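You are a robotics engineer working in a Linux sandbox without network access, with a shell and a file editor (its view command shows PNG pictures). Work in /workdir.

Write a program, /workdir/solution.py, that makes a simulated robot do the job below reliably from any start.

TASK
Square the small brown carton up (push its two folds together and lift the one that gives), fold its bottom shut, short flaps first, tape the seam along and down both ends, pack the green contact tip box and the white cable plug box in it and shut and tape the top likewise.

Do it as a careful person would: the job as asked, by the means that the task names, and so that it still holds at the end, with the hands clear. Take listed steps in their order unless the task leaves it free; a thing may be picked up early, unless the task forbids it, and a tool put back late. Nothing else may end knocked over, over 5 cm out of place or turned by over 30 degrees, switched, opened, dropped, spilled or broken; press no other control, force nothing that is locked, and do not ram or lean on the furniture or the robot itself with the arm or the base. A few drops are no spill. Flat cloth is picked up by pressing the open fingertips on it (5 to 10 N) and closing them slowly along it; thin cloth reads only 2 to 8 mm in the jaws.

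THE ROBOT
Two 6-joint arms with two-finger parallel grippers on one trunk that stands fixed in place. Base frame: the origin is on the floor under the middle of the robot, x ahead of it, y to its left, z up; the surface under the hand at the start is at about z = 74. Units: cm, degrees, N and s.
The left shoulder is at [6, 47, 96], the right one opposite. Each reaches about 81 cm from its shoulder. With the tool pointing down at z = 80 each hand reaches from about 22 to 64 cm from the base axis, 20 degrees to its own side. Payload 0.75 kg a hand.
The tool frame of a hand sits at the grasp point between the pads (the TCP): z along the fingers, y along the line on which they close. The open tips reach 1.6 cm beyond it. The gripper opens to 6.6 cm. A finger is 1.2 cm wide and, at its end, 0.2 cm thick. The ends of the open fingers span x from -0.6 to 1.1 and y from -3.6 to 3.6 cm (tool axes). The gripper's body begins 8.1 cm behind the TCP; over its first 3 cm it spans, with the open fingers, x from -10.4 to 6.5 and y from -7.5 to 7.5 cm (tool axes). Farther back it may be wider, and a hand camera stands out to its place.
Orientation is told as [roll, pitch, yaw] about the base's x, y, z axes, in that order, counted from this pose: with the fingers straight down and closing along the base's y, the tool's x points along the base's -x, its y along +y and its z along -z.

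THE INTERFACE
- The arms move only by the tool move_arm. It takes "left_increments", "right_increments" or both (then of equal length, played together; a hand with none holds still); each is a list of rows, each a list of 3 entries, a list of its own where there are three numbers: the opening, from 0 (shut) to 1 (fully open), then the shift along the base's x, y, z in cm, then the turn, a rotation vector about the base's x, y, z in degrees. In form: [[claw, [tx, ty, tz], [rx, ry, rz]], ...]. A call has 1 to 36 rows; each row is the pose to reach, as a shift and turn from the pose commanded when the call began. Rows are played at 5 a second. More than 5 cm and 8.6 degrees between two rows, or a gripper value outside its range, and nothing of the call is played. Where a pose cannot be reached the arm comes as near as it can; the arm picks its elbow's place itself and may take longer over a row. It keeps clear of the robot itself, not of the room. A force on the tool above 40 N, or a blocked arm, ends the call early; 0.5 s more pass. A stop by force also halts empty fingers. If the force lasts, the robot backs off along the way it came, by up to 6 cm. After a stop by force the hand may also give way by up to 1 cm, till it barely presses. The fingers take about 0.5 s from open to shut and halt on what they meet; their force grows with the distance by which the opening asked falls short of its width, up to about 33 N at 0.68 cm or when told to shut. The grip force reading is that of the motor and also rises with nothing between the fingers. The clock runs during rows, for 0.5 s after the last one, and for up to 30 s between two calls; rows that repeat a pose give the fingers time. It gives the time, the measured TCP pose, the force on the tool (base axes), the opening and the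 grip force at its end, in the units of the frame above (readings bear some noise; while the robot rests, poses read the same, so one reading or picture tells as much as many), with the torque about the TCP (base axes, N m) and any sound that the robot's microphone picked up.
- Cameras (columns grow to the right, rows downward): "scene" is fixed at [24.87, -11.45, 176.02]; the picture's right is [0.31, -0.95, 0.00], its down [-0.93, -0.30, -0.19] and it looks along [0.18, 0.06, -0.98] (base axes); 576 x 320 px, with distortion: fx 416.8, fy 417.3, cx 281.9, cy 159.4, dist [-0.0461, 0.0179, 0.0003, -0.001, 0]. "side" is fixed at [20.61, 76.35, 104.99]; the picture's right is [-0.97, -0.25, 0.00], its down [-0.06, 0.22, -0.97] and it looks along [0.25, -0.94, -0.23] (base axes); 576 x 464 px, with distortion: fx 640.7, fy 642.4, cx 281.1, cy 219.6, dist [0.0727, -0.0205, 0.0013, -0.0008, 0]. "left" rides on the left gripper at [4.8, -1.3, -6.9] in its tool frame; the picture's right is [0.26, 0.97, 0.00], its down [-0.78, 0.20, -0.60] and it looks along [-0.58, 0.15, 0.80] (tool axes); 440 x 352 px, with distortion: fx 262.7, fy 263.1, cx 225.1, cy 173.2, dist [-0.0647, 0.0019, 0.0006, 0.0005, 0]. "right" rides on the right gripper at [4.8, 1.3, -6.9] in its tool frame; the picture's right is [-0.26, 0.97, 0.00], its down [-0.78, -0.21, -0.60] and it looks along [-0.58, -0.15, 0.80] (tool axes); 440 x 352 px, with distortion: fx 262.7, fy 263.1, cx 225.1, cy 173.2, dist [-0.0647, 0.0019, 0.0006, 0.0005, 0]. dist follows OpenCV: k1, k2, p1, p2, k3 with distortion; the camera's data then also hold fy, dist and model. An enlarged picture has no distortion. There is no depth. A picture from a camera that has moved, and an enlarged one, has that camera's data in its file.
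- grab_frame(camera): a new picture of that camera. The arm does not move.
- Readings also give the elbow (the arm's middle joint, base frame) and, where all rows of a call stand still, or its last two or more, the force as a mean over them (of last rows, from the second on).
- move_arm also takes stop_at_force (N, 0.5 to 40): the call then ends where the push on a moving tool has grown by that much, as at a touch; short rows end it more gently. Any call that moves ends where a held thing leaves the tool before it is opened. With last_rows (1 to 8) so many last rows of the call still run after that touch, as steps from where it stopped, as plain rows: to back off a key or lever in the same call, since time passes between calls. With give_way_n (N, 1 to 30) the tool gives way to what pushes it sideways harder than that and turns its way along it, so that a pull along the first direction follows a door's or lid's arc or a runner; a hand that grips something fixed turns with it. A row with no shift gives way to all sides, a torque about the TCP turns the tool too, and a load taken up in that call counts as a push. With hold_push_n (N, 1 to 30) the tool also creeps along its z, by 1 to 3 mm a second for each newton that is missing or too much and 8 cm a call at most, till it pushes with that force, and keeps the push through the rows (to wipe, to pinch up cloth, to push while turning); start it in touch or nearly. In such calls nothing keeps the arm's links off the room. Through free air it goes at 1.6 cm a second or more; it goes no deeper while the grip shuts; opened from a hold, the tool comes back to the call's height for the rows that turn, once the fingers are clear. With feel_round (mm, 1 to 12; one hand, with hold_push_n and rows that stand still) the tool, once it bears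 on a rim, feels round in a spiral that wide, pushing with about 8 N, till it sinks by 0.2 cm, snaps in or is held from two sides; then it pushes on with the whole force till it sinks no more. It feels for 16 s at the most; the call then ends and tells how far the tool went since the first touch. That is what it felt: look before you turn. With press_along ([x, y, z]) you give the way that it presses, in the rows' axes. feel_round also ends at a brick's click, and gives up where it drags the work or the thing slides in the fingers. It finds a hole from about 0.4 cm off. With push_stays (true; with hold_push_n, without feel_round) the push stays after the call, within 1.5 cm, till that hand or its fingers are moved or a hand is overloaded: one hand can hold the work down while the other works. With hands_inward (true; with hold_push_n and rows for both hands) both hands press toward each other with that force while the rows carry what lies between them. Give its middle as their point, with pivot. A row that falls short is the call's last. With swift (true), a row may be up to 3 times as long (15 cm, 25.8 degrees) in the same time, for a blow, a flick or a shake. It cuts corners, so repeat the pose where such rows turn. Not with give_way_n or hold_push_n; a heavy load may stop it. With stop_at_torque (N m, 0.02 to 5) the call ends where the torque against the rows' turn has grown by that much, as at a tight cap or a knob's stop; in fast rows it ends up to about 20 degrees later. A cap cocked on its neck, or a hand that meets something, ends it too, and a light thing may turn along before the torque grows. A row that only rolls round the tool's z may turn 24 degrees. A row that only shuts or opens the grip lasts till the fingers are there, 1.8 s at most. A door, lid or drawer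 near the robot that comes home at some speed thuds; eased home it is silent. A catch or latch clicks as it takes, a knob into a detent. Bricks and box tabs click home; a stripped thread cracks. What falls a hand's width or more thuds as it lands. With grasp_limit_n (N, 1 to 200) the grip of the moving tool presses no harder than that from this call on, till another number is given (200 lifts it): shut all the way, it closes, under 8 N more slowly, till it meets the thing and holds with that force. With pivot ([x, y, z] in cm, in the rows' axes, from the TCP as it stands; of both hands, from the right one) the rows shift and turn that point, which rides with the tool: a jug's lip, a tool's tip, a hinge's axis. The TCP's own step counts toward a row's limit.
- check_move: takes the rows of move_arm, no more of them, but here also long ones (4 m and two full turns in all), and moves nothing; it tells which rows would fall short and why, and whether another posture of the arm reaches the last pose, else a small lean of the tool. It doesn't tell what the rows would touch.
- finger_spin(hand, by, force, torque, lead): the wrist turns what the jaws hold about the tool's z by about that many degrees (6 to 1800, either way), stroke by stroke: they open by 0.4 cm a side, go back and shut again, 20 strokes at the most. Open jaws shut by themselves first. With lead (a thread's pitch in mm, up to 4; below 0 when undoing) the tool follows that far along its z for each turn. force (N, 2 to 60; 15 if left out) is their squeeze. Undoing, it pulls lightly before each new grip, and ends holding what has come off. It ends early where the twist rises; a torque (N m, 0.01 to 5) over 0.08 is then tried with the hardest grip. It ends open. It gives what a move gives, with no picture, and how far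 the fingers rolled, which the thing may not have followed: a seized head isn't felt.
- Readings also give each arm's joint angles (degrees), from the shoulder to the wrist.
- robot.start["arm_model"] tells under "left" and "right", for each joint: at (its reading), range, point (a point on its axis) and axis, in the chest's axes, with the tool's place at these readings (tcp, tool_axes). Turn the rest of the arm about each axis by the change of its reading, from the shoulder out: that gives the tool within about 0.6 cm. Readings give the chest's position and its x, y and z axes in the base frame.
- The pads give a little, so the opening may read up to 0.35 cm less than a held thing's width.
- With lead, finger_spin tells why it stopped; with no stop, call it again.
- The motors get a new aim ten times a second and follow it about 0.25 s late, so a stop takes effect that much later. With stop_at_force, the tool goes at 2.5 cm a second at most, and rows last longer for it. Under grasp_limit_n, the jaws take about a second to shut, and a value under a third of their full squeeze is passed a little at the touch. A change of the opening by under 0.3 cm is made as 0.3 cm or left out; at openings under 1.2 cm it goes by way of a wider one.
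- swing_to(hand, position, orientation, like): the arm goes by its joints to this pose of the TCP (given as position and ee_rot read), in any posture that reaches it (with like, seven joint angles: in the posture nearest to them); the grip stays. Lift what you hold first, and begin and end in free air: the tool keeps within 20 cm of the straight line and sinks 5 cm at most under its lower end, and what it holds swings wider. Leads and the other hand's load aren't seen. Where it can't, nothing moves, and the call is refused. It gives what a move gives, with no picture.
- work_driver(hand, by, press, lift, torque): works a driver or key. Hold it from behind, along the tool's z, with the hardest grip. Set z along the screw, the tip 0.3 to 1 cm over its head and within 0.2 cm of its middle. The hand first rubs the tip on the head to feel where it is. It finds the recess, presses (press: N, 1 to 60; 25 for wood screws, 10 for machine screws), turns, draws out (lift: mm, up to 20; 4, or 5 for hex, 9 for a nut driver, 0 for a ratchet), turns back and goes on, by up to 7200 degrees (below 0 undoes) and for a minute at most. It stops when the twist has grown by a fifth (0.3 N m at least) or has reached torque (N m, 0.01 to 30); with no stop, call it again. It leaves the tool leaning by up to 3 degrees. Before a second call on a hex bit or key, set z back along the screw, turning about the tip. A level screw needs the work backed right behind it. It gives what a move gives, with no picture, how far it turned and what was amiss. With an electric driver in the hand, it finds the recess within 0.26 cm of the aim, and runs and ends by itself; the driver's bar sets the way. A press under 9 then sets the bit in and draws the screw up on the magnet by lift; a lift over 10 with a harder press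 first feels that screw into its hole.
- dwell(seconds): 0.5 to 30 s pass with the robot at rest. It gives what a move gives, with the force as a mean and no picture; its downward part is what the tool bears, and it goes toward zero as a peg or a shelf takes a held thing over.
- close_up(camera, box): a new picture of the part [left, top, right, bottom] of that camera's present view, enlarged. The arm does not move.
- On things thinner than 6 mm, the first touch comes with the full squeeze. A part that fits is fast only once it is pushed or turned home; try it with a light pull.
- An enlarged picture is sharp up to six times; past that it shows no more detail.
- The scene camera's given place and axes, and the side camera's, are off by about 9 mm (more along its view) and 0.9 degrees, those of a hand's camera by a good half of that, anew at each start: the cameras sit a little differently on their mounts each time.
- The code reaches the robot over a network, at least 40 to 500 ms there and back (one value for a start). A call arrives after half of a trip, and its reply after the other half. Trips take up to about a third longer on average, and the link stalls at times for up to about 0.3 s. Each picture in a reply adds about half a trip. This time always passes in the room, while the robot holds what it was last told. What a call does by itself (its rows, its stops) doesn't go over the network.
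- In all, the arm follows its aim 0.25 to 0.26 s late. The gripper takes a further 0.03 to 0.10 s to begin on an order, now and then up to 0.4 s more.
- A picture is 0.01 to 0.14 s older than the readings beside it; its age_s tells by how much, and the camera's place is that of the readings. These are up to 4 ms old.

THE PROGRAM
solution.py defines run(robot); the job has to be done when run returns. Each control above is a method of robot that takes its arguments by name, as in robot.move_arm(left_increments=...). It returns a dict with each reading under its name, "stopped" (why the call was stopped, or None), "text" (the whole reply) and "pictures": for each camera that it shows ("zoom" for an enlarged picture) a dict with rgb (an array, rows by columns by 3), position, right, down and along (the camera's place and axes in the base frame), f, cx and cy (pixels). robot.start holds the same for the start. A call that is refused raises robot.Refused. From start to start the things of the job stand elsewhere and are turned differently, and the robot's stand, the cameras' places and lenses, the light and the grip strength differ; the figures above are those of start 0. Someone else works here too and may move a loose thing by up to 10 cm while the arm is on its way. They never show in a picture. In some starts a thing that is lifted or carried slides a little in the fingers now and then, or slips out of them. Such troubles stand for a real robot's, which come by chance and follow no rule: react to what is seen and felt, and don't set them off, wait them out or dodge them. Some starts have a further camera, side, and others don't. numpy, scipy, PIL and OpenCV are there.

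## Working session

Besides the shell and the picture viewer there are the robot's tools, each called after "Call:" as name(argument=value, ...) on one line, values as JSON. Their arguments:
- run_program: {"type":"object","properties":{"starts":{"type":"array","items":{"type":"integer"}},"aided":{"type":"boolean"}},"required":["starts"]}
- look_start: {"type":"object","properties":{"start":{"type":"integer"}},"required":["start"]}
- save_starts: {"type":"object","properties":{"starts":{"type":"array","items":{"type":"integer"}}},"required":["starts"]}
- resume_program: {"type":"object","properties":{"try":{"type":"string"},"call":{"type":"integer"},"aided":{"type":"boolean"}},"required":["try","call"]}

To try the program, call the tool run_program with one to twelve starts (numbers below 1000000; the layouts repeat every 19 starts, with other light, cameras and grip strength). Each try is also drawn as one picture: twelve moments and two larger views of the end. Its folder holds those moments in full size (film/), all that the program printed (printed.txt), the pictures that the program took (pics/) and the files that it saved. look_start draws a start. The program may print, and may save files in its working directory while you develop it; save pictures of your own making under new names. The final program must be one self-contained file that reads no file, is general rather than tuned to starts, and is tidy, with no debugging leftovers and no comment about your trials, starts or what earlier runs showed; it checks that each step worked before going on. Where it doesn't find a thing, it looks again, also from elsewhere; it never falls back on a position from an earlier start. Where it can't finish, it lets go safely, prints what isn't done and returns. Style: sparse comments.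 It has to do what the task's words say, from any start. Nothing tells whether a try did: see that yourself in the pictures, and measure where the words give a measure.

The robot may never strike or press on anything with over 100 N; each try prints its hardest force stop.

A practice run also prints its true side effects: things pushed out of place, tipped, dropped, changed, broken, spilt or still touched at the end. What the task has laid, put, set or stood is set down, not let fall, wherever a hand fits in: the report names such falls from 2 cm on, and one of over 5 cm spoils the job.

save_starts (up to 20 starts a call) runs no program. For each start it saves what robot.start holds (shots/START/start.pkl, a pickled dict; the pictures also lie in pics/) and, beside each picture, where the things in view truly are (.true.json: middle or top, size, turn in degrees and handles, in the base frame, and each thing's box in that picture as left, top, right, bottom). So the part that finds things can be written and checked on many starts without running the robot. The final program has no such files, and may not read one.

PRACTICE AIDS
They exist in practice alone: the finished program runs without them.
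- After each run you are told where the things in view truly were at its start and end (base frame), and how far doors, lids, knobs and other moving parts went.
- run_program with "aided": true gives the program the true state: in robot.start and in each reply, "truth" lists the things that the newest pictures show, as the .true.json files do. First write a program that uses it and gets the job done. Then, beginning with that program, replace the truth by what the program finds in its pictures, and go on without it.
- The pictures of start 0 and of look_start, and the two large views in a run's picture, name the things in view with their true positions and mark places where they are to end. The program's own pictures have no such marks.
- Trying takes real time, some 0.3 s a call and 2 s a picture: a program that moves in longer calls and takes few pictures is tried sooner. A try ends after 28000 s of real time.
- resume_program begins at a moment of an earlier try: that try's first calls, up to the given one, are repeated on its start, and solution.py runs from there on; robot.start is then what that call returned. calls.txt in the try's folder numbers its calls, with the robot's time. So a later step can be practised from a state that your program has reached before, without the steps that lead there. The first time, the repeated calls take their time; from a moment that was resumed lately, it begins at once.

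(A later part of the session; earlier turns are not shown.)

```bash
cd /workdir && ls src dev && wc -l src/*
```

```text
dev:
build.sh
cal.py
dq.py
env.py
k.py
l.sh
last.sh
lay.py
lib0.py
lib1.py
mk.sh
mock.py
mont.py
off.py

src:
a_geom.py
b_arm.py
c_eye.py
d_job.py
dev_head.py
e_flaps.py
  100 src/a_geom.py
  233 src/b_arm.py
  342 src/c_eye.py
  350 src/d_job.py
  102 src/dev_head.py
  147 src/e_flaps.py
 1274 total
```

```bash
cd /workdir && cat src/a_geom.py src/b_arm.py
```

```text
"""Erect a flat carton, shut and tape its bottom, pack two boxes in it, shut and tape its top.

Units are cm, degrees and N, in the robot's base frame.
"""
from collections import namedtuple
from contextlib import suppress
from copy import copy
from functools import cached_property

import cv2
import numpy as np
from scipy.optimize import least_squares, minimize
from scipy.spatial.transform import Rotation

X, Y, Z = np.eye(3)
DOWN = np.diag([-1.0, 1.0, -1.0])
TABLE = 74.0
PLATFORM_FRONT, PLATFORM_TOP = 18.0, 83.3
TIP, OPEN = 1.6, 6.6
BOARD = 0.35

Pose = namedtuple("Pose", "p R opening q", defaults=[None, None])


class Trouble(Exception):
    """A step did not work."""


class Slipped(Trouble):
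    """What a hand held has left it."""


def vec(*values):
    return np.array(values, float)


def unit(v):
    return np.asarray(v, float) / np.linalg.norm(v)


def sin(angle):
    return np.sin(np.radians(angle))


def cos(angle):
    return np.cos(np.radians(angle))


def wrap(angle, period=360):
    return (angle + period / 2) % period - period / 2


def heading(angle):
    return vec(cos(angle), sin(angle), 0)


def bearing(v):
    return np.degrees(np.arctan2(v[1], v[0]))


def rot(axis, angle):
    return cv2.Rodrigues(unit(axis) * np.radians(angle))[0]


def from_rotvec(v):
    return cv2.Rodrigues(np.radians(np.asarray(v, float)))[0]


def to_rotvec(R):
    return np.degrees(Rotation.from_matrix(R).as_rotvec())


def aim(azimuth, lean, roll=0):
    """Fingers leaning from straight down toward azimuth; at roll 0 the bracket is on that side."""
    return rot(Z, azimuth) @ rot(Y, -lean) @ DOWN @ rot(Z, roll)


def by_tip(tip, R, opening=None):
    return Pose(tip - TIP * R[:, 2], R, opening)


def shifted(pose, shift, opening=None):
    return Pose(pose.p + shift, pose.R, opening)


def backed(pose, distance, opening=None):
    return shifted(pose, -distance * pose.R[:, 2], opening)


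def steps_between(a, b, speed, turn):
    most = max(np.linalg.norm(b.p - a.p) / speed, np.linalg.norm(to_rotvec(b.R @ a.R.T)) / turn)
    return max(1, int(np.ceil(most - 1e-6)))


def between(a, b, steps):
    turn = to_rotvec(b.R @ a.R.T)
    return [Pose(a.p + (b.p - a.p) * t, from_rotvec(turn * t) @ a.R, b.opening)
            for t in np.arange(1, steps) / steps] + [b]


# ---------------------------------------------------------------- arms

LIMITS = vec([-175, 175], [-104, 70], [2, 178], [-175, 175], [-105, 126], [-175, 175])
UPPER_ARM, FOREARM, WRIST = vec(5.955, 0, 30), 30.0, 20.0
FLANGE = rot(Y, -90) @ DOWN
FRICTION = vec(0.25, 0.95, 0.62, 0.37, 0.42, 0.37)  # degrees that a moving joint trails by
COMPLIANCE = vec(0.31, 0.55, 0.3, 0.78, 0.5, 1.5)  # degrees per N m
SAG = (3.8 * Z, vec(0, 0, -12))
# Outline of the gripper in its tool frame: tips, rail, camera, bracket, motor.
OUTLINE = vec([0, 3.6, 1.6], [0, -3.6, 1.6], [0, 7.5, -8.5], [0, -7.5, -8.5], [0, 7.5, -11],
              [0, -7.5, -11], [6.5, 0, -7], [-10.4, 0, -8.5], [-10.4, 0, -13], [3, 0, -20], [-3, 0, -20])


class Hand:
    """One arm. Poses and joints are the true ones; only `reading` and `command` are the motors'."""

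    def __init__(self, name, readings):
        self.name = name
        self.side = 1 if name == "right" else -1
        self.shoulder = vec(*readings["chest position"]) + readings["arm_model"][name]["point"][1]
        self.offsets, self.bias = np.zeros(6), np.zeros(6)
        self.opening = OPEN
        self.load = None
        self.read(readings)
        self.command = self.reading
        self.restart()

    def read(self, readings):
        turn = Rotation.from_euler("xyz", readings[self.name + "_ee_rot"], degrees=True)
        self.reading = Pose(vec(*readings[self.name + "_position"]), turn.as_matrix() @ DOWN)
        self.motors = np.delete(vec(*readings[self.name + "_joint angles"]), 2)
        self.width = readings[self.name + "_grip_width"]

    @property
    def at(self):
        return self.pose_of(self.motors + self.offsets)

    def restart(self):
        """Plan the next move from where the hand is, not from where it was meant to be."""
        self.goal, self.q = self.at, self.motors + self.offsets
        asked = self.solve(self.command, self.motors)
        lag = 0 if asked is None else asked - self.motors - self.bias - self.give(self.q)
        self.lag = np.clip(lag / FRICTION, -1, 1)

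    def chain(self, q):
        base = rot(Z, self.side * q[0])
        elbow = self.shoulder + base @ rot(Y, q[1]) @ UPPER_ARM
        forearm = base @ rot(Y, q[1] + q[2] - 90)
        wrist = elbow + FOREARM * forearm[:, 0]
        rolled = forearm @ rot(X, self.side * q[3])
        R = rolled @ rot(Y, q[4]) @ rot(X, self.side * q[5]) @ FLANGE
        axes = [self.side * Z, base[:, 1], base[:, 1], self.side * forearm[:, 0], rolled[:, 1], self.side * R[:, 2]]
        points = [self.shoulder, self.shoulder, elbow, wrist, wrist, wrist]
        return Pose(wrist + WRIST * R[:, 2], R), np.array(axes), np.array(points)

    def pose_of(self, q):
        return self.chain(q)[0]

    def stretch(self, pose):
        return np.linalg.norm(pose.p - WRIST * pose.R[:, 2] - self.shoulder)

    def postures(self, pose):
        """The joints for a pose, with the wrist bent one way and the other."""
        d = pose.p - WRIST * pose.R[:, 2] - self.shoulder
        length, upper = np.linalg.norm(d), np.linalg.norm(UPPER_ARM)
        if length > upper + FOREARM - 0.05:
            return []
        rise = np.arctan2(d[2], np.hypot(d[0], d[1]))
        up = rise + np.arccos((upper ** 2 + length ** 2 - FOREARM ** 2) / (2 * upper * length))
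        down = rise - np.arccos((FOREARM ** 2 + length ** 2 - upper ** 2) / (2 * FOREARM * length))
        q2 = 90 - np.degrees(up + np.arctan2(UPPER_ARM[0], UPPER_ARM[2]))
        q3 = 90 - np.degrees(down) - q2
        M = (rot(Z, bearing(d)) @ rot(Y, q2 + q3 - 90)).T @ pose.R @ FLANGE.T
        q5 = np.degrees(np.arccos(np.clip(M[0, 0], -1, 1)))
        q1, q4, q6 = self.side * vec(bearing(d), bearing([-M[2, 0], M[1, 0]]), bearing([M[0, 2], M[0, 1]]))
        return [vec(q1, q2, q3, q4, q5, q6), vec(q1, q2, q3, wrap(q4 + 180), -q5, wrap(q6 + 180))]

    def solve(self, pose, near):
        options = [near + wrap(q - near) for q in self.postures(pose)]
        return min(options, key=lambda q: np.abs(q - near).sum(), default=None)

    def plan(self, path):
        """The posture to begin a path in, and how far it then keeps from limits and the straight wrist."""
        poses = [path[0]] + [p for a, b in zip(path, path[1:]) for p in between(a, b, steps_between(a, b, 3, 6))]
        reach = 8 * (60.3 - max(map(self.stretch, poses)))
        if reach < 0:
            return reach, None
        options = []
        for first in self.postures(path[0]):
            worst, q = min(reach, 25), first
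            for pose in poses:
                q = self.solve(pose, q)
                worst = min(worst, (q - LIMITS[:, 0]).min(), (LIMITS[:, 1] - q).min(), 1.5 * (abs(q[4]) - 6))
            options.append((worst, first))
        return max(options, key=lambda option: min(option[0], 15) - np.abs(option[1] - self.q).max() / 40)

    def choose(self, paths, enough=10):
        """The first of the paths that suits the arm well, or else the one that suits it best."""
        best, best_margin = None, 0
        for path in paths:
            margin = self.plan(path)[0]
            if margin > enough:
                return path
            if margin > best_margin:
                best, best_margin = path, margin
        if best is None:
            raise Trouble(f"the {self.name} hand cannot reach its work")
        return best

    def lowest(self, pose):
        return pose.p[2] + (OUTLINE @ pose.R[2]).min()

    def raised(self, pose, floor):
        """The pose lifted clear of a height, and drawn in if that overstretches the arm."""
        pose = shifted(pose, max(floor - self.lowest(pose), 0) * Z)
        while self.stretch(pose) > 60.2:
            pose = shifted(pose, unit((self.shoulder - pose.p + WRIST * pose.R[:, 2]) * vec(1, 1, 0)) / 2)
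        return pose

    def route(self, pose, q, floor):
        """Up to the floor, over by the joints, and down to the pose."""
        up = self.raised(self.goal, floor)
        first, last = self.solve(up, self.q), self.solve(self.raised(pose, floor), q)
        over = np.linspace(first, last, int(np.abs((last - first) * vec(1, 1, 1, 0.8, 0.8, 0.6)).max() / 3.5) + 2)
        for joints in over[1:-1]:
            while self.lowest(self.pose_of(joints)) < floor - 1:
                joints[1] -= 0.5
        return [up] + [self.pose_of(joints)._replace(opening=pose.opening, q=joints) for joints in over[1:]] + [pose] * 3

    def torques(self, q, force, point):
        pose, axes, points = self.chain(q)
        return (np.cross(pose.p + pose.R @ point - points, force) * axes).sum(axis=1) / 100

    def give(self, q, push=None):
        loads = [load for load in (SAG, self.load, push) if load is not None]
        return COMPLIANCE * sum(self.torques(q, *load) for load in loads)

    def advance(self, pose, push):
        """Take the pose as the goal; returns the command that allows for the joints' friction and give."""
        q = self.solve(pose, self.q) if pose.q is None else pose.q
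        if q is None:
            raise Trouble(f"the {self.name} hand cannot reach {np.round(pose.p)}")
        self.lag = np.clip(self.lag + (q - self.q) / 0.12, -1, 1)
        self.goal, self.q = Pose(pose.p, pose.R), q
        if pose.opening is not None:
            self.opening = pose.opening
        asked = q - self.offsets + self.bias + FRICTION * self.lag + self.give(q, push)
        return self.pose_of(asked)._replace(opening=self.opening)


class Arms:
    def __init__(self, robot):
        self.robot = robot
        self.left, self.right = Hand("left", robot.start), Hand("right", robot.start)
        self.heard = ""

    def call(self, control, **arguments):
        reply = getattr(self.robot, control)(**arguments)
        self.left.read(reply)
        self.right.read(reply)
        self.heard += " ".join(line for line in reply["text"].splitlines() if line.startswith("heard"))
        return reply

    def move(self, paths, speed=2.5, turn=5.5, push=None, **options):
        """Lead hands through their lists of poses in step, allowing for the forces that they are to push with."""
        paths = {hand: [path] if isinstance(path, Pose) else path for hand, path in paths.items()}
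        rows = {hand: [hand.command] for hand in paths}
        for index in range(max(map(len, paths.values()))):
            targets = {hand: path[min(index, len(path) - 1)] for hand, path in paths.items()}
            steps = max(steps_between(hand.goal, target, speed, turn) for hand, target in targets.items())
            legs = {hand: between(hand.goal, target, steps) for hand, target in targets.items()}
            for step in range(steps):
                commands = {hand: hand.advance(leg[step], (push or {}).get(hand)) for hand, leg in legs.items()}
                parts = max(steps_between(rows[hand][-1], row, 4.8, 8.3) for hand, row in commands.items())
                for hand, row in commands.items():
                    rows[hand] += between(rows[hand][-1], row, parts)
        for first in range(1, len(next(iter(rows.values()))), 36):
            for hand in paths:
                chunk = rows[hand][first:first + 36]
                options[hand.name + "_increments"] = [
                    [row.opening / OPEN, (row.p - hand.command.p).tolist(), to_rotvec(row.R @ hand.command.R.T).tolist()]
                    for row in chunk]
                hand.command = chunk[-1]
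            reply = self.call("move_arm", **options)
            stopped = reply["stopped"] or ("out of reach" if "out of reach" in reply["text"] else None)
            if stopped:
                for hand in paths:
                    hand.command = hand.reading
                    hand.restart()
                raise (Slipped if "left the tool" in stopped else Trouble)("the arm was stopped: " + stopped)

    def press(self, poses, push=None, speed=1.2):
        """Move to poses in touch with something, which the robot may mistake for a hold that is lost."""
        for _ in range(4):
            with suppress(Slipped):
                return self.move({hand: [pose] * 2 for hand, pose in poses.items()}, speed, push=push)

    def settle(self, *hands, within=0.2):
        """Work off what the hands miss their goals by. For free air only."""
        for _ in range(2):
            off = [hand for hand in hands if np.linalg.norm(hand.at.p - hand.goal.p) > within]
            if not off:
                return
            for hand in off:
                miss = np.clip(hand.q - hand.motors - hand.offsets, -1.5, 1.5)
                hand.bias, hand.q = hand.bias + miss, hand.q - miss
            self.move({hand: [hand.goal] * 2 for hand in off})

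    def grip(self, hand, opening):
        self.move({hand: [hand.goal._replace(opening=opening)] * 4})
        return hand.width

    def swing(self, hand, q):
        """Go by the robot's own joint move, after which the commanded pose is known exactly."""
        pose = hand.pose_of(q - hand.offsets + hand.give(q))
        angles = Rotation.from_matrix(pose.R @ DOWN.T).as_euler("xyz", degrees=True)
        reply = self.call("swing_to", hand=hand.name, position=pose.p.tolist(), orientation=angles.tolist(),
                          like=np.insert(q - hand.offsets, 2, 0).tolist())
        hand.command = hand.reading if reply["stopped"] else pose
        hand.restart()

    def travel(self, paths, floor, speed=4.0):
        """Bring hands to the beginning of their paths, in postures that suit all of the path."""
        routes = {}
        for hand, path in paths.items():
            path = [path] if isinstance(path, Pose) else path
            q = hand.plan(path)[1]
            if q is None:
                raise Trouble(f"the {hand.name} hand cannot reach {np.round(path[0].p)}")
            routes[hand], hand.bias = hand.route(path[0], q, floor), np.zeros(6)
        self.move(routes, speed, 7.5)
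```

```bash
cd /workdir && cat src/c_eye.py
```

```text
# ---------------------------------------------------------------- seeing

PER_CM = 3
MAP = np.dstack(np.meshgrid(np.arange(10, 85, 1 / PER_CM), np.arange(-95, 55, 1 / PER_CM), 0, indexing="ij"))


def block(x, y, z):
    return vec(*[(i, j, k) for i in x for j in y for k in z])


def drum(radius, z):
    return vec(*[radius * heading(angle) + k * Z for angle in range(0, 360, 15) for k in z])


def footprint(solids, border=0.0, origin=MAP[0, 0], shape=MAP.shape[:2]):
    """Mask on the map of convex solids seen from above."""
    mask = np.zeros(shape, np.uint8)
    for corners in solids:
        pixels = (corners - origin)[:, 1::-1] * PER_CM * 16
        cv2.fillConvexPoly(mask, cv2.convexHull(pixels.astype(np.int32)), 1, shift=4)
    return cv2.distanceTransform(1 - mask, cv2.DIST_L2, 3) <= border * PER_CM


def stencil(solids, border=0.0):
    """Footprint about the origin, to be slid over the map."""
    reach = int(np.linalg.norm(np.vstack(solids)[:, :2], axis=1).max() + border + 1)
    return footprint(solids, border, vec(-reach, -reach, 0), (2 * reach * PER_CM + 1,) * 2)


def share(mask, shape):
    """For each place on the map, how much of the stencil the mask covers."""
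    return cv2.filter2D(mask.astype(np.float32), -1, (shape / shape.sum()).astype(np.float32), borderType=cv2.BORDER_CONSTANT)


class View:
    """A picture and the place of the camera that took it."""

    def __init__(self, picture):
        self.rgb = picture["rgb"]
        self.axes = np.column_stack([picture[k] for k in ("right", "down", "along")])
        self.position = vec(*picture["position"])
        self.focal = vec(picture["f"], picture.get("fy") or picture["f"])
        self.middle = vec(picture["cx"], picture["cy"])
        self.bend = np.zeros(5) if picture.get("dist") is None else vec(*picture["dist"])
        self.size = self.rgb.shape[1::-1]

    @cached_property
    def colours(self):
        return Colours(self.rgb)

    def moved(self, R, position):
        view = copy(self)
        view.axes, view.position = R @ self.axes, position
        return view

    def slopes_of(self, points):
        local = (points - self.position) @ self.axes
        return local[..., :2] / np.maximum(local[..., 2:], 1)

    def slopes_at(self, pixels):
        flat = (pixels - self.middle) / self.focal
        return cv2.undistortPoints(flat.reshape(-1, 1, 2), np.eye(3), self.bend).reshape(flat.shape)

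    def project(self, points):
        flat = self.slopes_of(points)
        r2 = np.minimum((flat ** 2).sum(axis=-1, keepdims=True), 2)
        return self.middle + self.focal * flat * (1 + self.bend[0] * r2 + self.bend[1] * r2 ** 2)

    def scale(self, point):
        return self.focal[0] / max((point - self.position) @ self.axes[:, 2], 1)

    def from_above(self, height):
        """Colours of the picture, laid out on the map at this height."""
        return Colours(sample(self.rgb, self.project(MAP + height * Z)))

    def fill(self, solids):
        """Mask of convex solids, each given by its corners."""
        mask = np.zeros(self.size[::-1], np.uint8)
        for corners in solids:
            cv2.fillConvexPoly(mask, cv2.convexHull((self.project(corners) * 16).astype(np.int32)), 1, shift=4)
        return mask > 0

    def match(self, solids, rays):
        """For each ray, the two corners (numbered through all solids) of the outline's nearest side."""
        gaps, ends, first = [], [], 0
        for corners in solids:
            seen = self.slopes_of(corners)
            hull = cv2.convexHull(seen.astype(np.float32), returnPoints=False)[:, 0]
            sides = np.column_stack([hull, np.roll(hull, -1)])
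            normals = (seen[sides[:, 1]] - seen[hull])[:, ::-1] * vec(1, -1)
            outside = (rays @ normals.T - (seen[hull] * normals).sum(axis=1)) / np.linalg.norm(normals, axis=1)
            gaps.append(outside.max(axis=1))
            ends.append(first + sides[outside.argmax(axis=1)])
            first += len(corners)
        return np.array(ends)[np.argmin(gaps, axis=0), np.arange(len(rays))]

    def misses(self, solids, rays, ends):
        """How far the rays pass outside their sides of the outline, in units of what can be expected."""
        corners = np.vstack(solids)
        a, b = self.slopes_of(corners)[ends.T]
        normals = (b - a)[:, ::-1] * vec(1, -1)
        depth = np.linalg.norm(corners[ends].mean(axis=1) - self.position, axis=1)
        return ((rays - a) * normals).sum(axis=1) / np.linalg.norm(normals, axis=1) / np.hypot(0.6 / self.focal[0], 0.08 / depth)

    def rim(self, colour, solids, slack):
        """Rays to where a thing of that colour, near these solids, borders on the table."""
        scale = self.scale(solids[0].mean(axis=0))
        core, middle = self.fill(solids), self.project(np.vstack(solids).mean(axis=0))
        near = cv2.distanceTransform((~core).astype(np.uint8), cv2.DIST_L2, 3) < slack * scale
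        parts = [part for part in blobs(closed(getattr(self.colours, colour) & near, 5))
                 if (part & core).sum() > 0.1 * part.sum() > 0.6 * scale ** 2]
        steps = np.linspace(-4, 4, 17)
        found = [np.zeros((0, 2))]
        for part in parts:
            line = max(cv2.findContours(part.astype(np.uint8), cv2.RETR_EXTERNAL, cv2.CHAIN_APPROX_NONE)[0], key=len)
            line = line[:, 0].astype(float)
            out = (np.roll(line, -4, axis=0) - np.roll(line, 4, axis=0))[:, ::-1] * vec(-1, 1)
            out /= np.linalg.norm(out, axis=1, keepdims=True) + 1e-9
            across = line[:, None] + steps[:, None] * out[:, None]
            hues = sample(self.colours.hue, across)
            contrast = np.median(self.colours.hue[part], axis=0) - hues[:, -1]
            share = np.einsum("nsc,nc->ns", hues - hues[:, -1:], contrast) / ((contrast ** 2).sum(axis=1)[:, None] + 1e-9)
            crossing = np.clip(2 * np.maximum.accumulate(share[:, ::-1], axis=1) - 0.5, 0, 1).sum(axis=1) / 2
            on_table = sample(self.colours.blue.astype(np.float32), across[:, -1:])[:, 0] > 0.9
            outer = ((line - middle) * out).sum(axis=1) > 0
            found.append((line + (crossing - 4.25)[:, None] * out)[on_table & outer & (crossing > 1) & (crossing < 7.5)])
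        found = np.vstack(found)
        return self.slopes_at(found[::max(4, int(1.5 * scale))]) if len(found) > 15 else np.zeros((0, 2))


def sample(image, pixels):
    return cv2.remap(image, pixels.astype(np.float32), None, cv2.INTER_LINEAR)


class Colours:
    """Masks of the colours, with the light balanced on the blue table top."""

    def __init__(self, rgb):
        smooth = cv2.GaussianBlur(rgb.astype(np.float32), (0, 0), 0.8)
        r, g, b = cv2.split(smooth)
        table = smooth[(b > 1.35 * r + 8) & (b > 1.1 * g) & (b < 1.6 * g)]
        if len(table) > 1000:
            smooth *= np.float32([89, 120, 156]) / np.median(table, axis=0)
            r, g, b = cv2.split(smooth)
        warmth = (r - b) / (r + b + 20)
        redness = (r - g) / (r + g + 20)
        self.hue = smooth / (r + g + b + 10)[..., None]
        self.light = np.maximum(np.maximum(r, g), b)
        self.green = (g - np.maximum(r, b)) / (g + 20) > 0.08
        self.blue = (warmth < -0.13) & (b > g) & (b > 55)
        self.red = (redness > 0.18) & (g - b < 0.22 * (r - g))
        self.orange = (warmth > 0.37) & (redness > 0.1) & ~self.red
        self.fiery = self.red | self.orange
        self.brown = (warmth > 0.13) & (warmth < 0.4) & (redness > 0.03) & (r > 55) & ~self.red
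        self.white = (np.abs(warmth) < 0.1) & (self.light > 150) & ~self.green


def blobs(mask, clean=3):
    """Masks of the connected parts, largest first."""
    mask = cv2.morphologyEx(mask.astype(np.uint8), cv2.MORPH_OPEN, np.ones((clean, clean), np.uint8))
    _, labels, stats, _ = cv2.connectedComponentsWithStats(mask)
    return [labels == 1 + i for i in np.argsort(-stats[1:, cv2.CC_STAT_AREA])[:20]]


def closed(mask, size):
    disc = cv2.getStructuringElement(cv2.MORPH_ELLIPSE, (size, size))
    return cv2.morphologyEx(mask.astype(np.uint8), cv2.MORPH_CLOSE, disc) > 0


def on_table(place, height=0.0):
    return vec(place[0], place[1], TABLE + height)


class Thing:
    """Something made of convex solids. Its place is x, y and yaw, then any angles that its shape has."""

    def __init__(self, name, colour, *solids):
        self.name, self.colour, self.solids = name, colour, solids
        self.size = np.ptp(np.vstack(solids), axis=0)

    def shape(self):
        return self.solids

    def at(self, place):
        return [corners @ rot(Z, place[2]).T + on_table(place) for corners in self.shape(*place[3:])]


def turned(corners, axis, angle, about):
    return (corners - about) @ rot(axis, angle).T + about


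class Sleeve(Thing):
    """The carton lying on a long wall, from flat to square; its place is the middle of that wall."""

    def shape(self, angle=2):
        bottom, right, left, top, near_fold, far_fold = self.solids
        shift = 17 * vec(cos(angle) - cos(2), 0, sin(angle) - sin(2))
        return (bottom, turned(right, -Y, angle - 2, vec(12.15, 0, BOARD)), turned(left, -Y, angle - 2, vec(-11.95, 0, BOARD)),
                top + shift, near_fold, far_fold + shift)


class Carton(Thing):
    """The standing carton; x runs along it to the robot's right, y across it away from the robot."""

    def shape(self, skew, far, near, short):
        top = self.size[2] * Z
        long_flap, short_flap = block((-11.85, 11.85), (8.5, 8.85), (0, 8.5)), block((12, 12.35), (-8.3, 8.3), (0, 8.3))
        flaps = [turned(long_flap, X, far, 8.5 * Y), turned(long_flap, X, near, 8.5 * Y) * vec(1, -1, 1),
                 turned(short_flap, -Y, short, 12 * X), turned(short_flap, -Y, short, 12 * X) * vec(-1, 1, 1)]
        shear = np.eye(3) + sin(skew) * np.outer(Y, X)
        return [self.solids[0] @ shear] + [(flap + top) @ shear for flap in flaps]


def panel(x, half, z):
    return vec(*[(i, j, h + k) for i, h in zip(x, z) for j in (-half, half) for k in (0, BOARD)])


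FLAT = Sleeve("flat carton", "brown",
              panel((-11.65, 12), 13.65, (0, 0)), panel((12.3, 28.7), 13.37, (0, 0.6)),
              panel((-11.7, 4.7), 13.37, (0.3, 0.95)), panel((5, 28.92), 13.73, (0.95, 1)),
              block((-12.07, 0), (-5, 5), (0, 0.67)), block((17, 29.32), (-5, 5), (0.6, 1.35)))
UPTURNED = Carton("carton", "brown", block((-12.35, 12.35), (-8.85, 8.85), (0, 18.65)))
UPRIGHT = Carton("carton", "brown", block((-12.35, 12.35), (-8.85, 8.85), (0, 10.7)))
GREEN_BOX = Thing("green contact tip box", "green", block((-4.96, 4.96), (-2.48, 2.48), (0, 3.48)))
WHITE_BOX = Thing("white cable plug box", "white", block((-6.27, 6.27), (-2.79, 2.79), (0, 4.5)))
GUN = Thing("tape gun", "fiery", drum(5.3, (0.5, 5.3)), block((-18.4, -5.6), (-3.9, -1.7), (1.2, 4.6)))


def fit_outlines(scene, start, spread, colours, slack):
    """Settings for which the outlines of the solids lie on the rims seen.

    scene(settings) gives a list of views and, for each colour, a list of solids.
    Returns the settings, how unsure each is, and the share of the rims that fit.
    """
    def misses(x):
        views, models = scene(x)
        return np.concatenate([(x - start) / spread] + [views[i].misses(models[k], rays, ends[i, k]) for (i, k), rays in rims.items()])

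    def weighed(x):
        found = misses(x)
        found[len(x):] *= np.sqrt(1 / (1 + (found[len(x):] / width) ** 2))
        return found

    x, rims = start, {}
    for width in (12, 6, 3, 2, 2):
        views, models = scene(x)
        if width in (12, 3):
            rims = {(i, k): view.rim(colour, model, slack if width == 12 else 1.5)
                    for i, view in enumerate(views) for k, (colour, model) in enumerate(zip(colours, models))}
            rims = {key: rays for key, rays in rims.items() if len(rays)}
        ends = {(i, k): views[i].match(models[k], rays) for (i, k), rays in rims.items()}
        fit = least_squares(weighed, x, max_nfev=8)
        x = fit.x
    fitting = np.abs(misses(x)[len(x):]) < 3
    return x, np.sqrt(np.diag(np.linalg.inv(fit.jac.T @ fit.jac))), fitting.sum() / (len(fitting) + 1)


def spot(view, thing, yaws, near=None):
    """Rough place of a thing, where a patch of its colour and shape lies on the table."""
    angles = () if near is None else near[3:]
    height = np.vstack(thing.shape(*angles))[:, 2].max()
    colours = view.from_above(TABLE + max(0.6 * height, height - 2))
    inside = getattr(colours, thing.colour)
    if isinstance(thing, Carton):
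        inside = footprint([MAP[part] for part in blobs(closed(inside, 9), 1)])
    best, top = None, 0.55
    for yaw in yaws:
        solids = thing.at((0, 0, yaw, *angles))
        around = stencil(solids, 2.5)
        core = np.pad(stencil(solids), (len(around) - len(stencil(solids))) // 2)
        score = share(inside, core) + share(0.4 * colours.blue - 0.6 * inside, around & ~core)
        if near is not None:
            score[np.linalg.norm(MAP[..., :2] - near[:2], axis=2) > 16] = 0
        if score.max() > top:
            best, top = vec(*MAP.reshape(-1, 3)[score.argmax()][:2], yaw, *angles), score.max()
    return best


class Eyes:
    """The cameras, placed where they truly are."""

    def __init__(self, arms):
        self.arms = arms
        self.corrections = {name: np.zeros(6) for name in ("left", "right", "scene")}
        self.overhead = "scene", View(arms.robot.start["pictures"]["scene"]), None

    def shoot(self, camera, box=None):
        """A view as the robot reports it, with the joints of the arm that carries the camera."""
        if box is None:
            picture = self.arms.robot.grab_frame(camera=camera)["pictures"][camera]
        else:
            picture = self.arms.robot.close_up(camera=camera, box=box)["pictures"]["zoom"]
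        view, hand = View(picture), getattr(self.arms, camera, None)
        if hand is None:
            return camera, view, None
        tool = hand.reading
        return camera, view.moved(tool.R.T, (view.position - tool.p) @ tool.R), hand.motors

    def place(self, shot):
        camera, view, motors = shot
        correction = self.corrections[camera]
        view = view.moved(from_rotvec(correction[:3]), view.position + correction[3:])
        if motors is None:
            return view
        hand = getattr(self.arms, camera)
        tool = hand.pose_of(motors + hand.offsets)
        return view.moved(tool.R, tool.p + tool.R @ view.position)

    def view(self, camera):
        return self.place(self.shoot(camera))

    def shoot_round(self, solids, border=5.0):
        """An enlarged overhead picture of these solids."""
        whole, corners = self.place(self.overhead), np.vstack(solids)
        pixels = whole.project(corners)
        border *= whole.scale(corners.mean(axis=0))
        low = np.clip(pixels.min(axis=0) - border, 0, vec(*whole.size) - 30)
        high = np.clip(pixels.max(axis=0) + border, low + 30, whole.size)
        return self.shoot("scene", [int(v) for v in (*low, *high)])

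    def locate(self, thing, guess, views):
        """Exact place of a thing that lies near the guess, or None."""
        spread = vec(3, 3, 12, 12, 12, 12, 12)[:len(guess)]
        place, unsure, fitting = fit_outlines(lambda x: (views, [thing.at(x)]), guess, spread, [thing.colour], 3)
        return place if fitting > 0.7 and unsure[:2].max() < 0.2 and unsure[2] < 1.5 else None

    def calibrate(self, shots, places):
        """Find the joint offsets and camera mounts that explain all outlines of the things at once."""
        def scene(x):
            self.arms.left.offsets, self.arms.right.offsets = x[:6], x[6:12]
            self.corrections = dict(zip(self.corrections, x[12:30].reshape(3, 6)))
            return [self.place(shot) for shot in shots], [thing.at(p) for thing, p in zip(places, x[30:].reshape(-1, 3))]

        spread = np.concatenate([[0.3, 0.25, 0.25, 1, 0.75, 1] * 2, [0.15, 0.15, 0.15, 0.12, 0.12, 0.2] * 2,
                                 [0.25, 0.25, 0.25, 0.25, 0.25, 0.45], [10] * 3 * len(places)])
        x, unsure, fitting = fit_outlines(scene, np.concatenate([np.zeros(30), *places.values()]), spread,
                                          [thing.colour for thing in places], 5)
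        scene(x)
        places.update(zip(places, x[30:].reshape(-1, 3)))
        return fitting > 0.93 and unsure[[0, 1, 2, 3, 4, 6, 7, 8, 9, 10]].max() < 0.2
```

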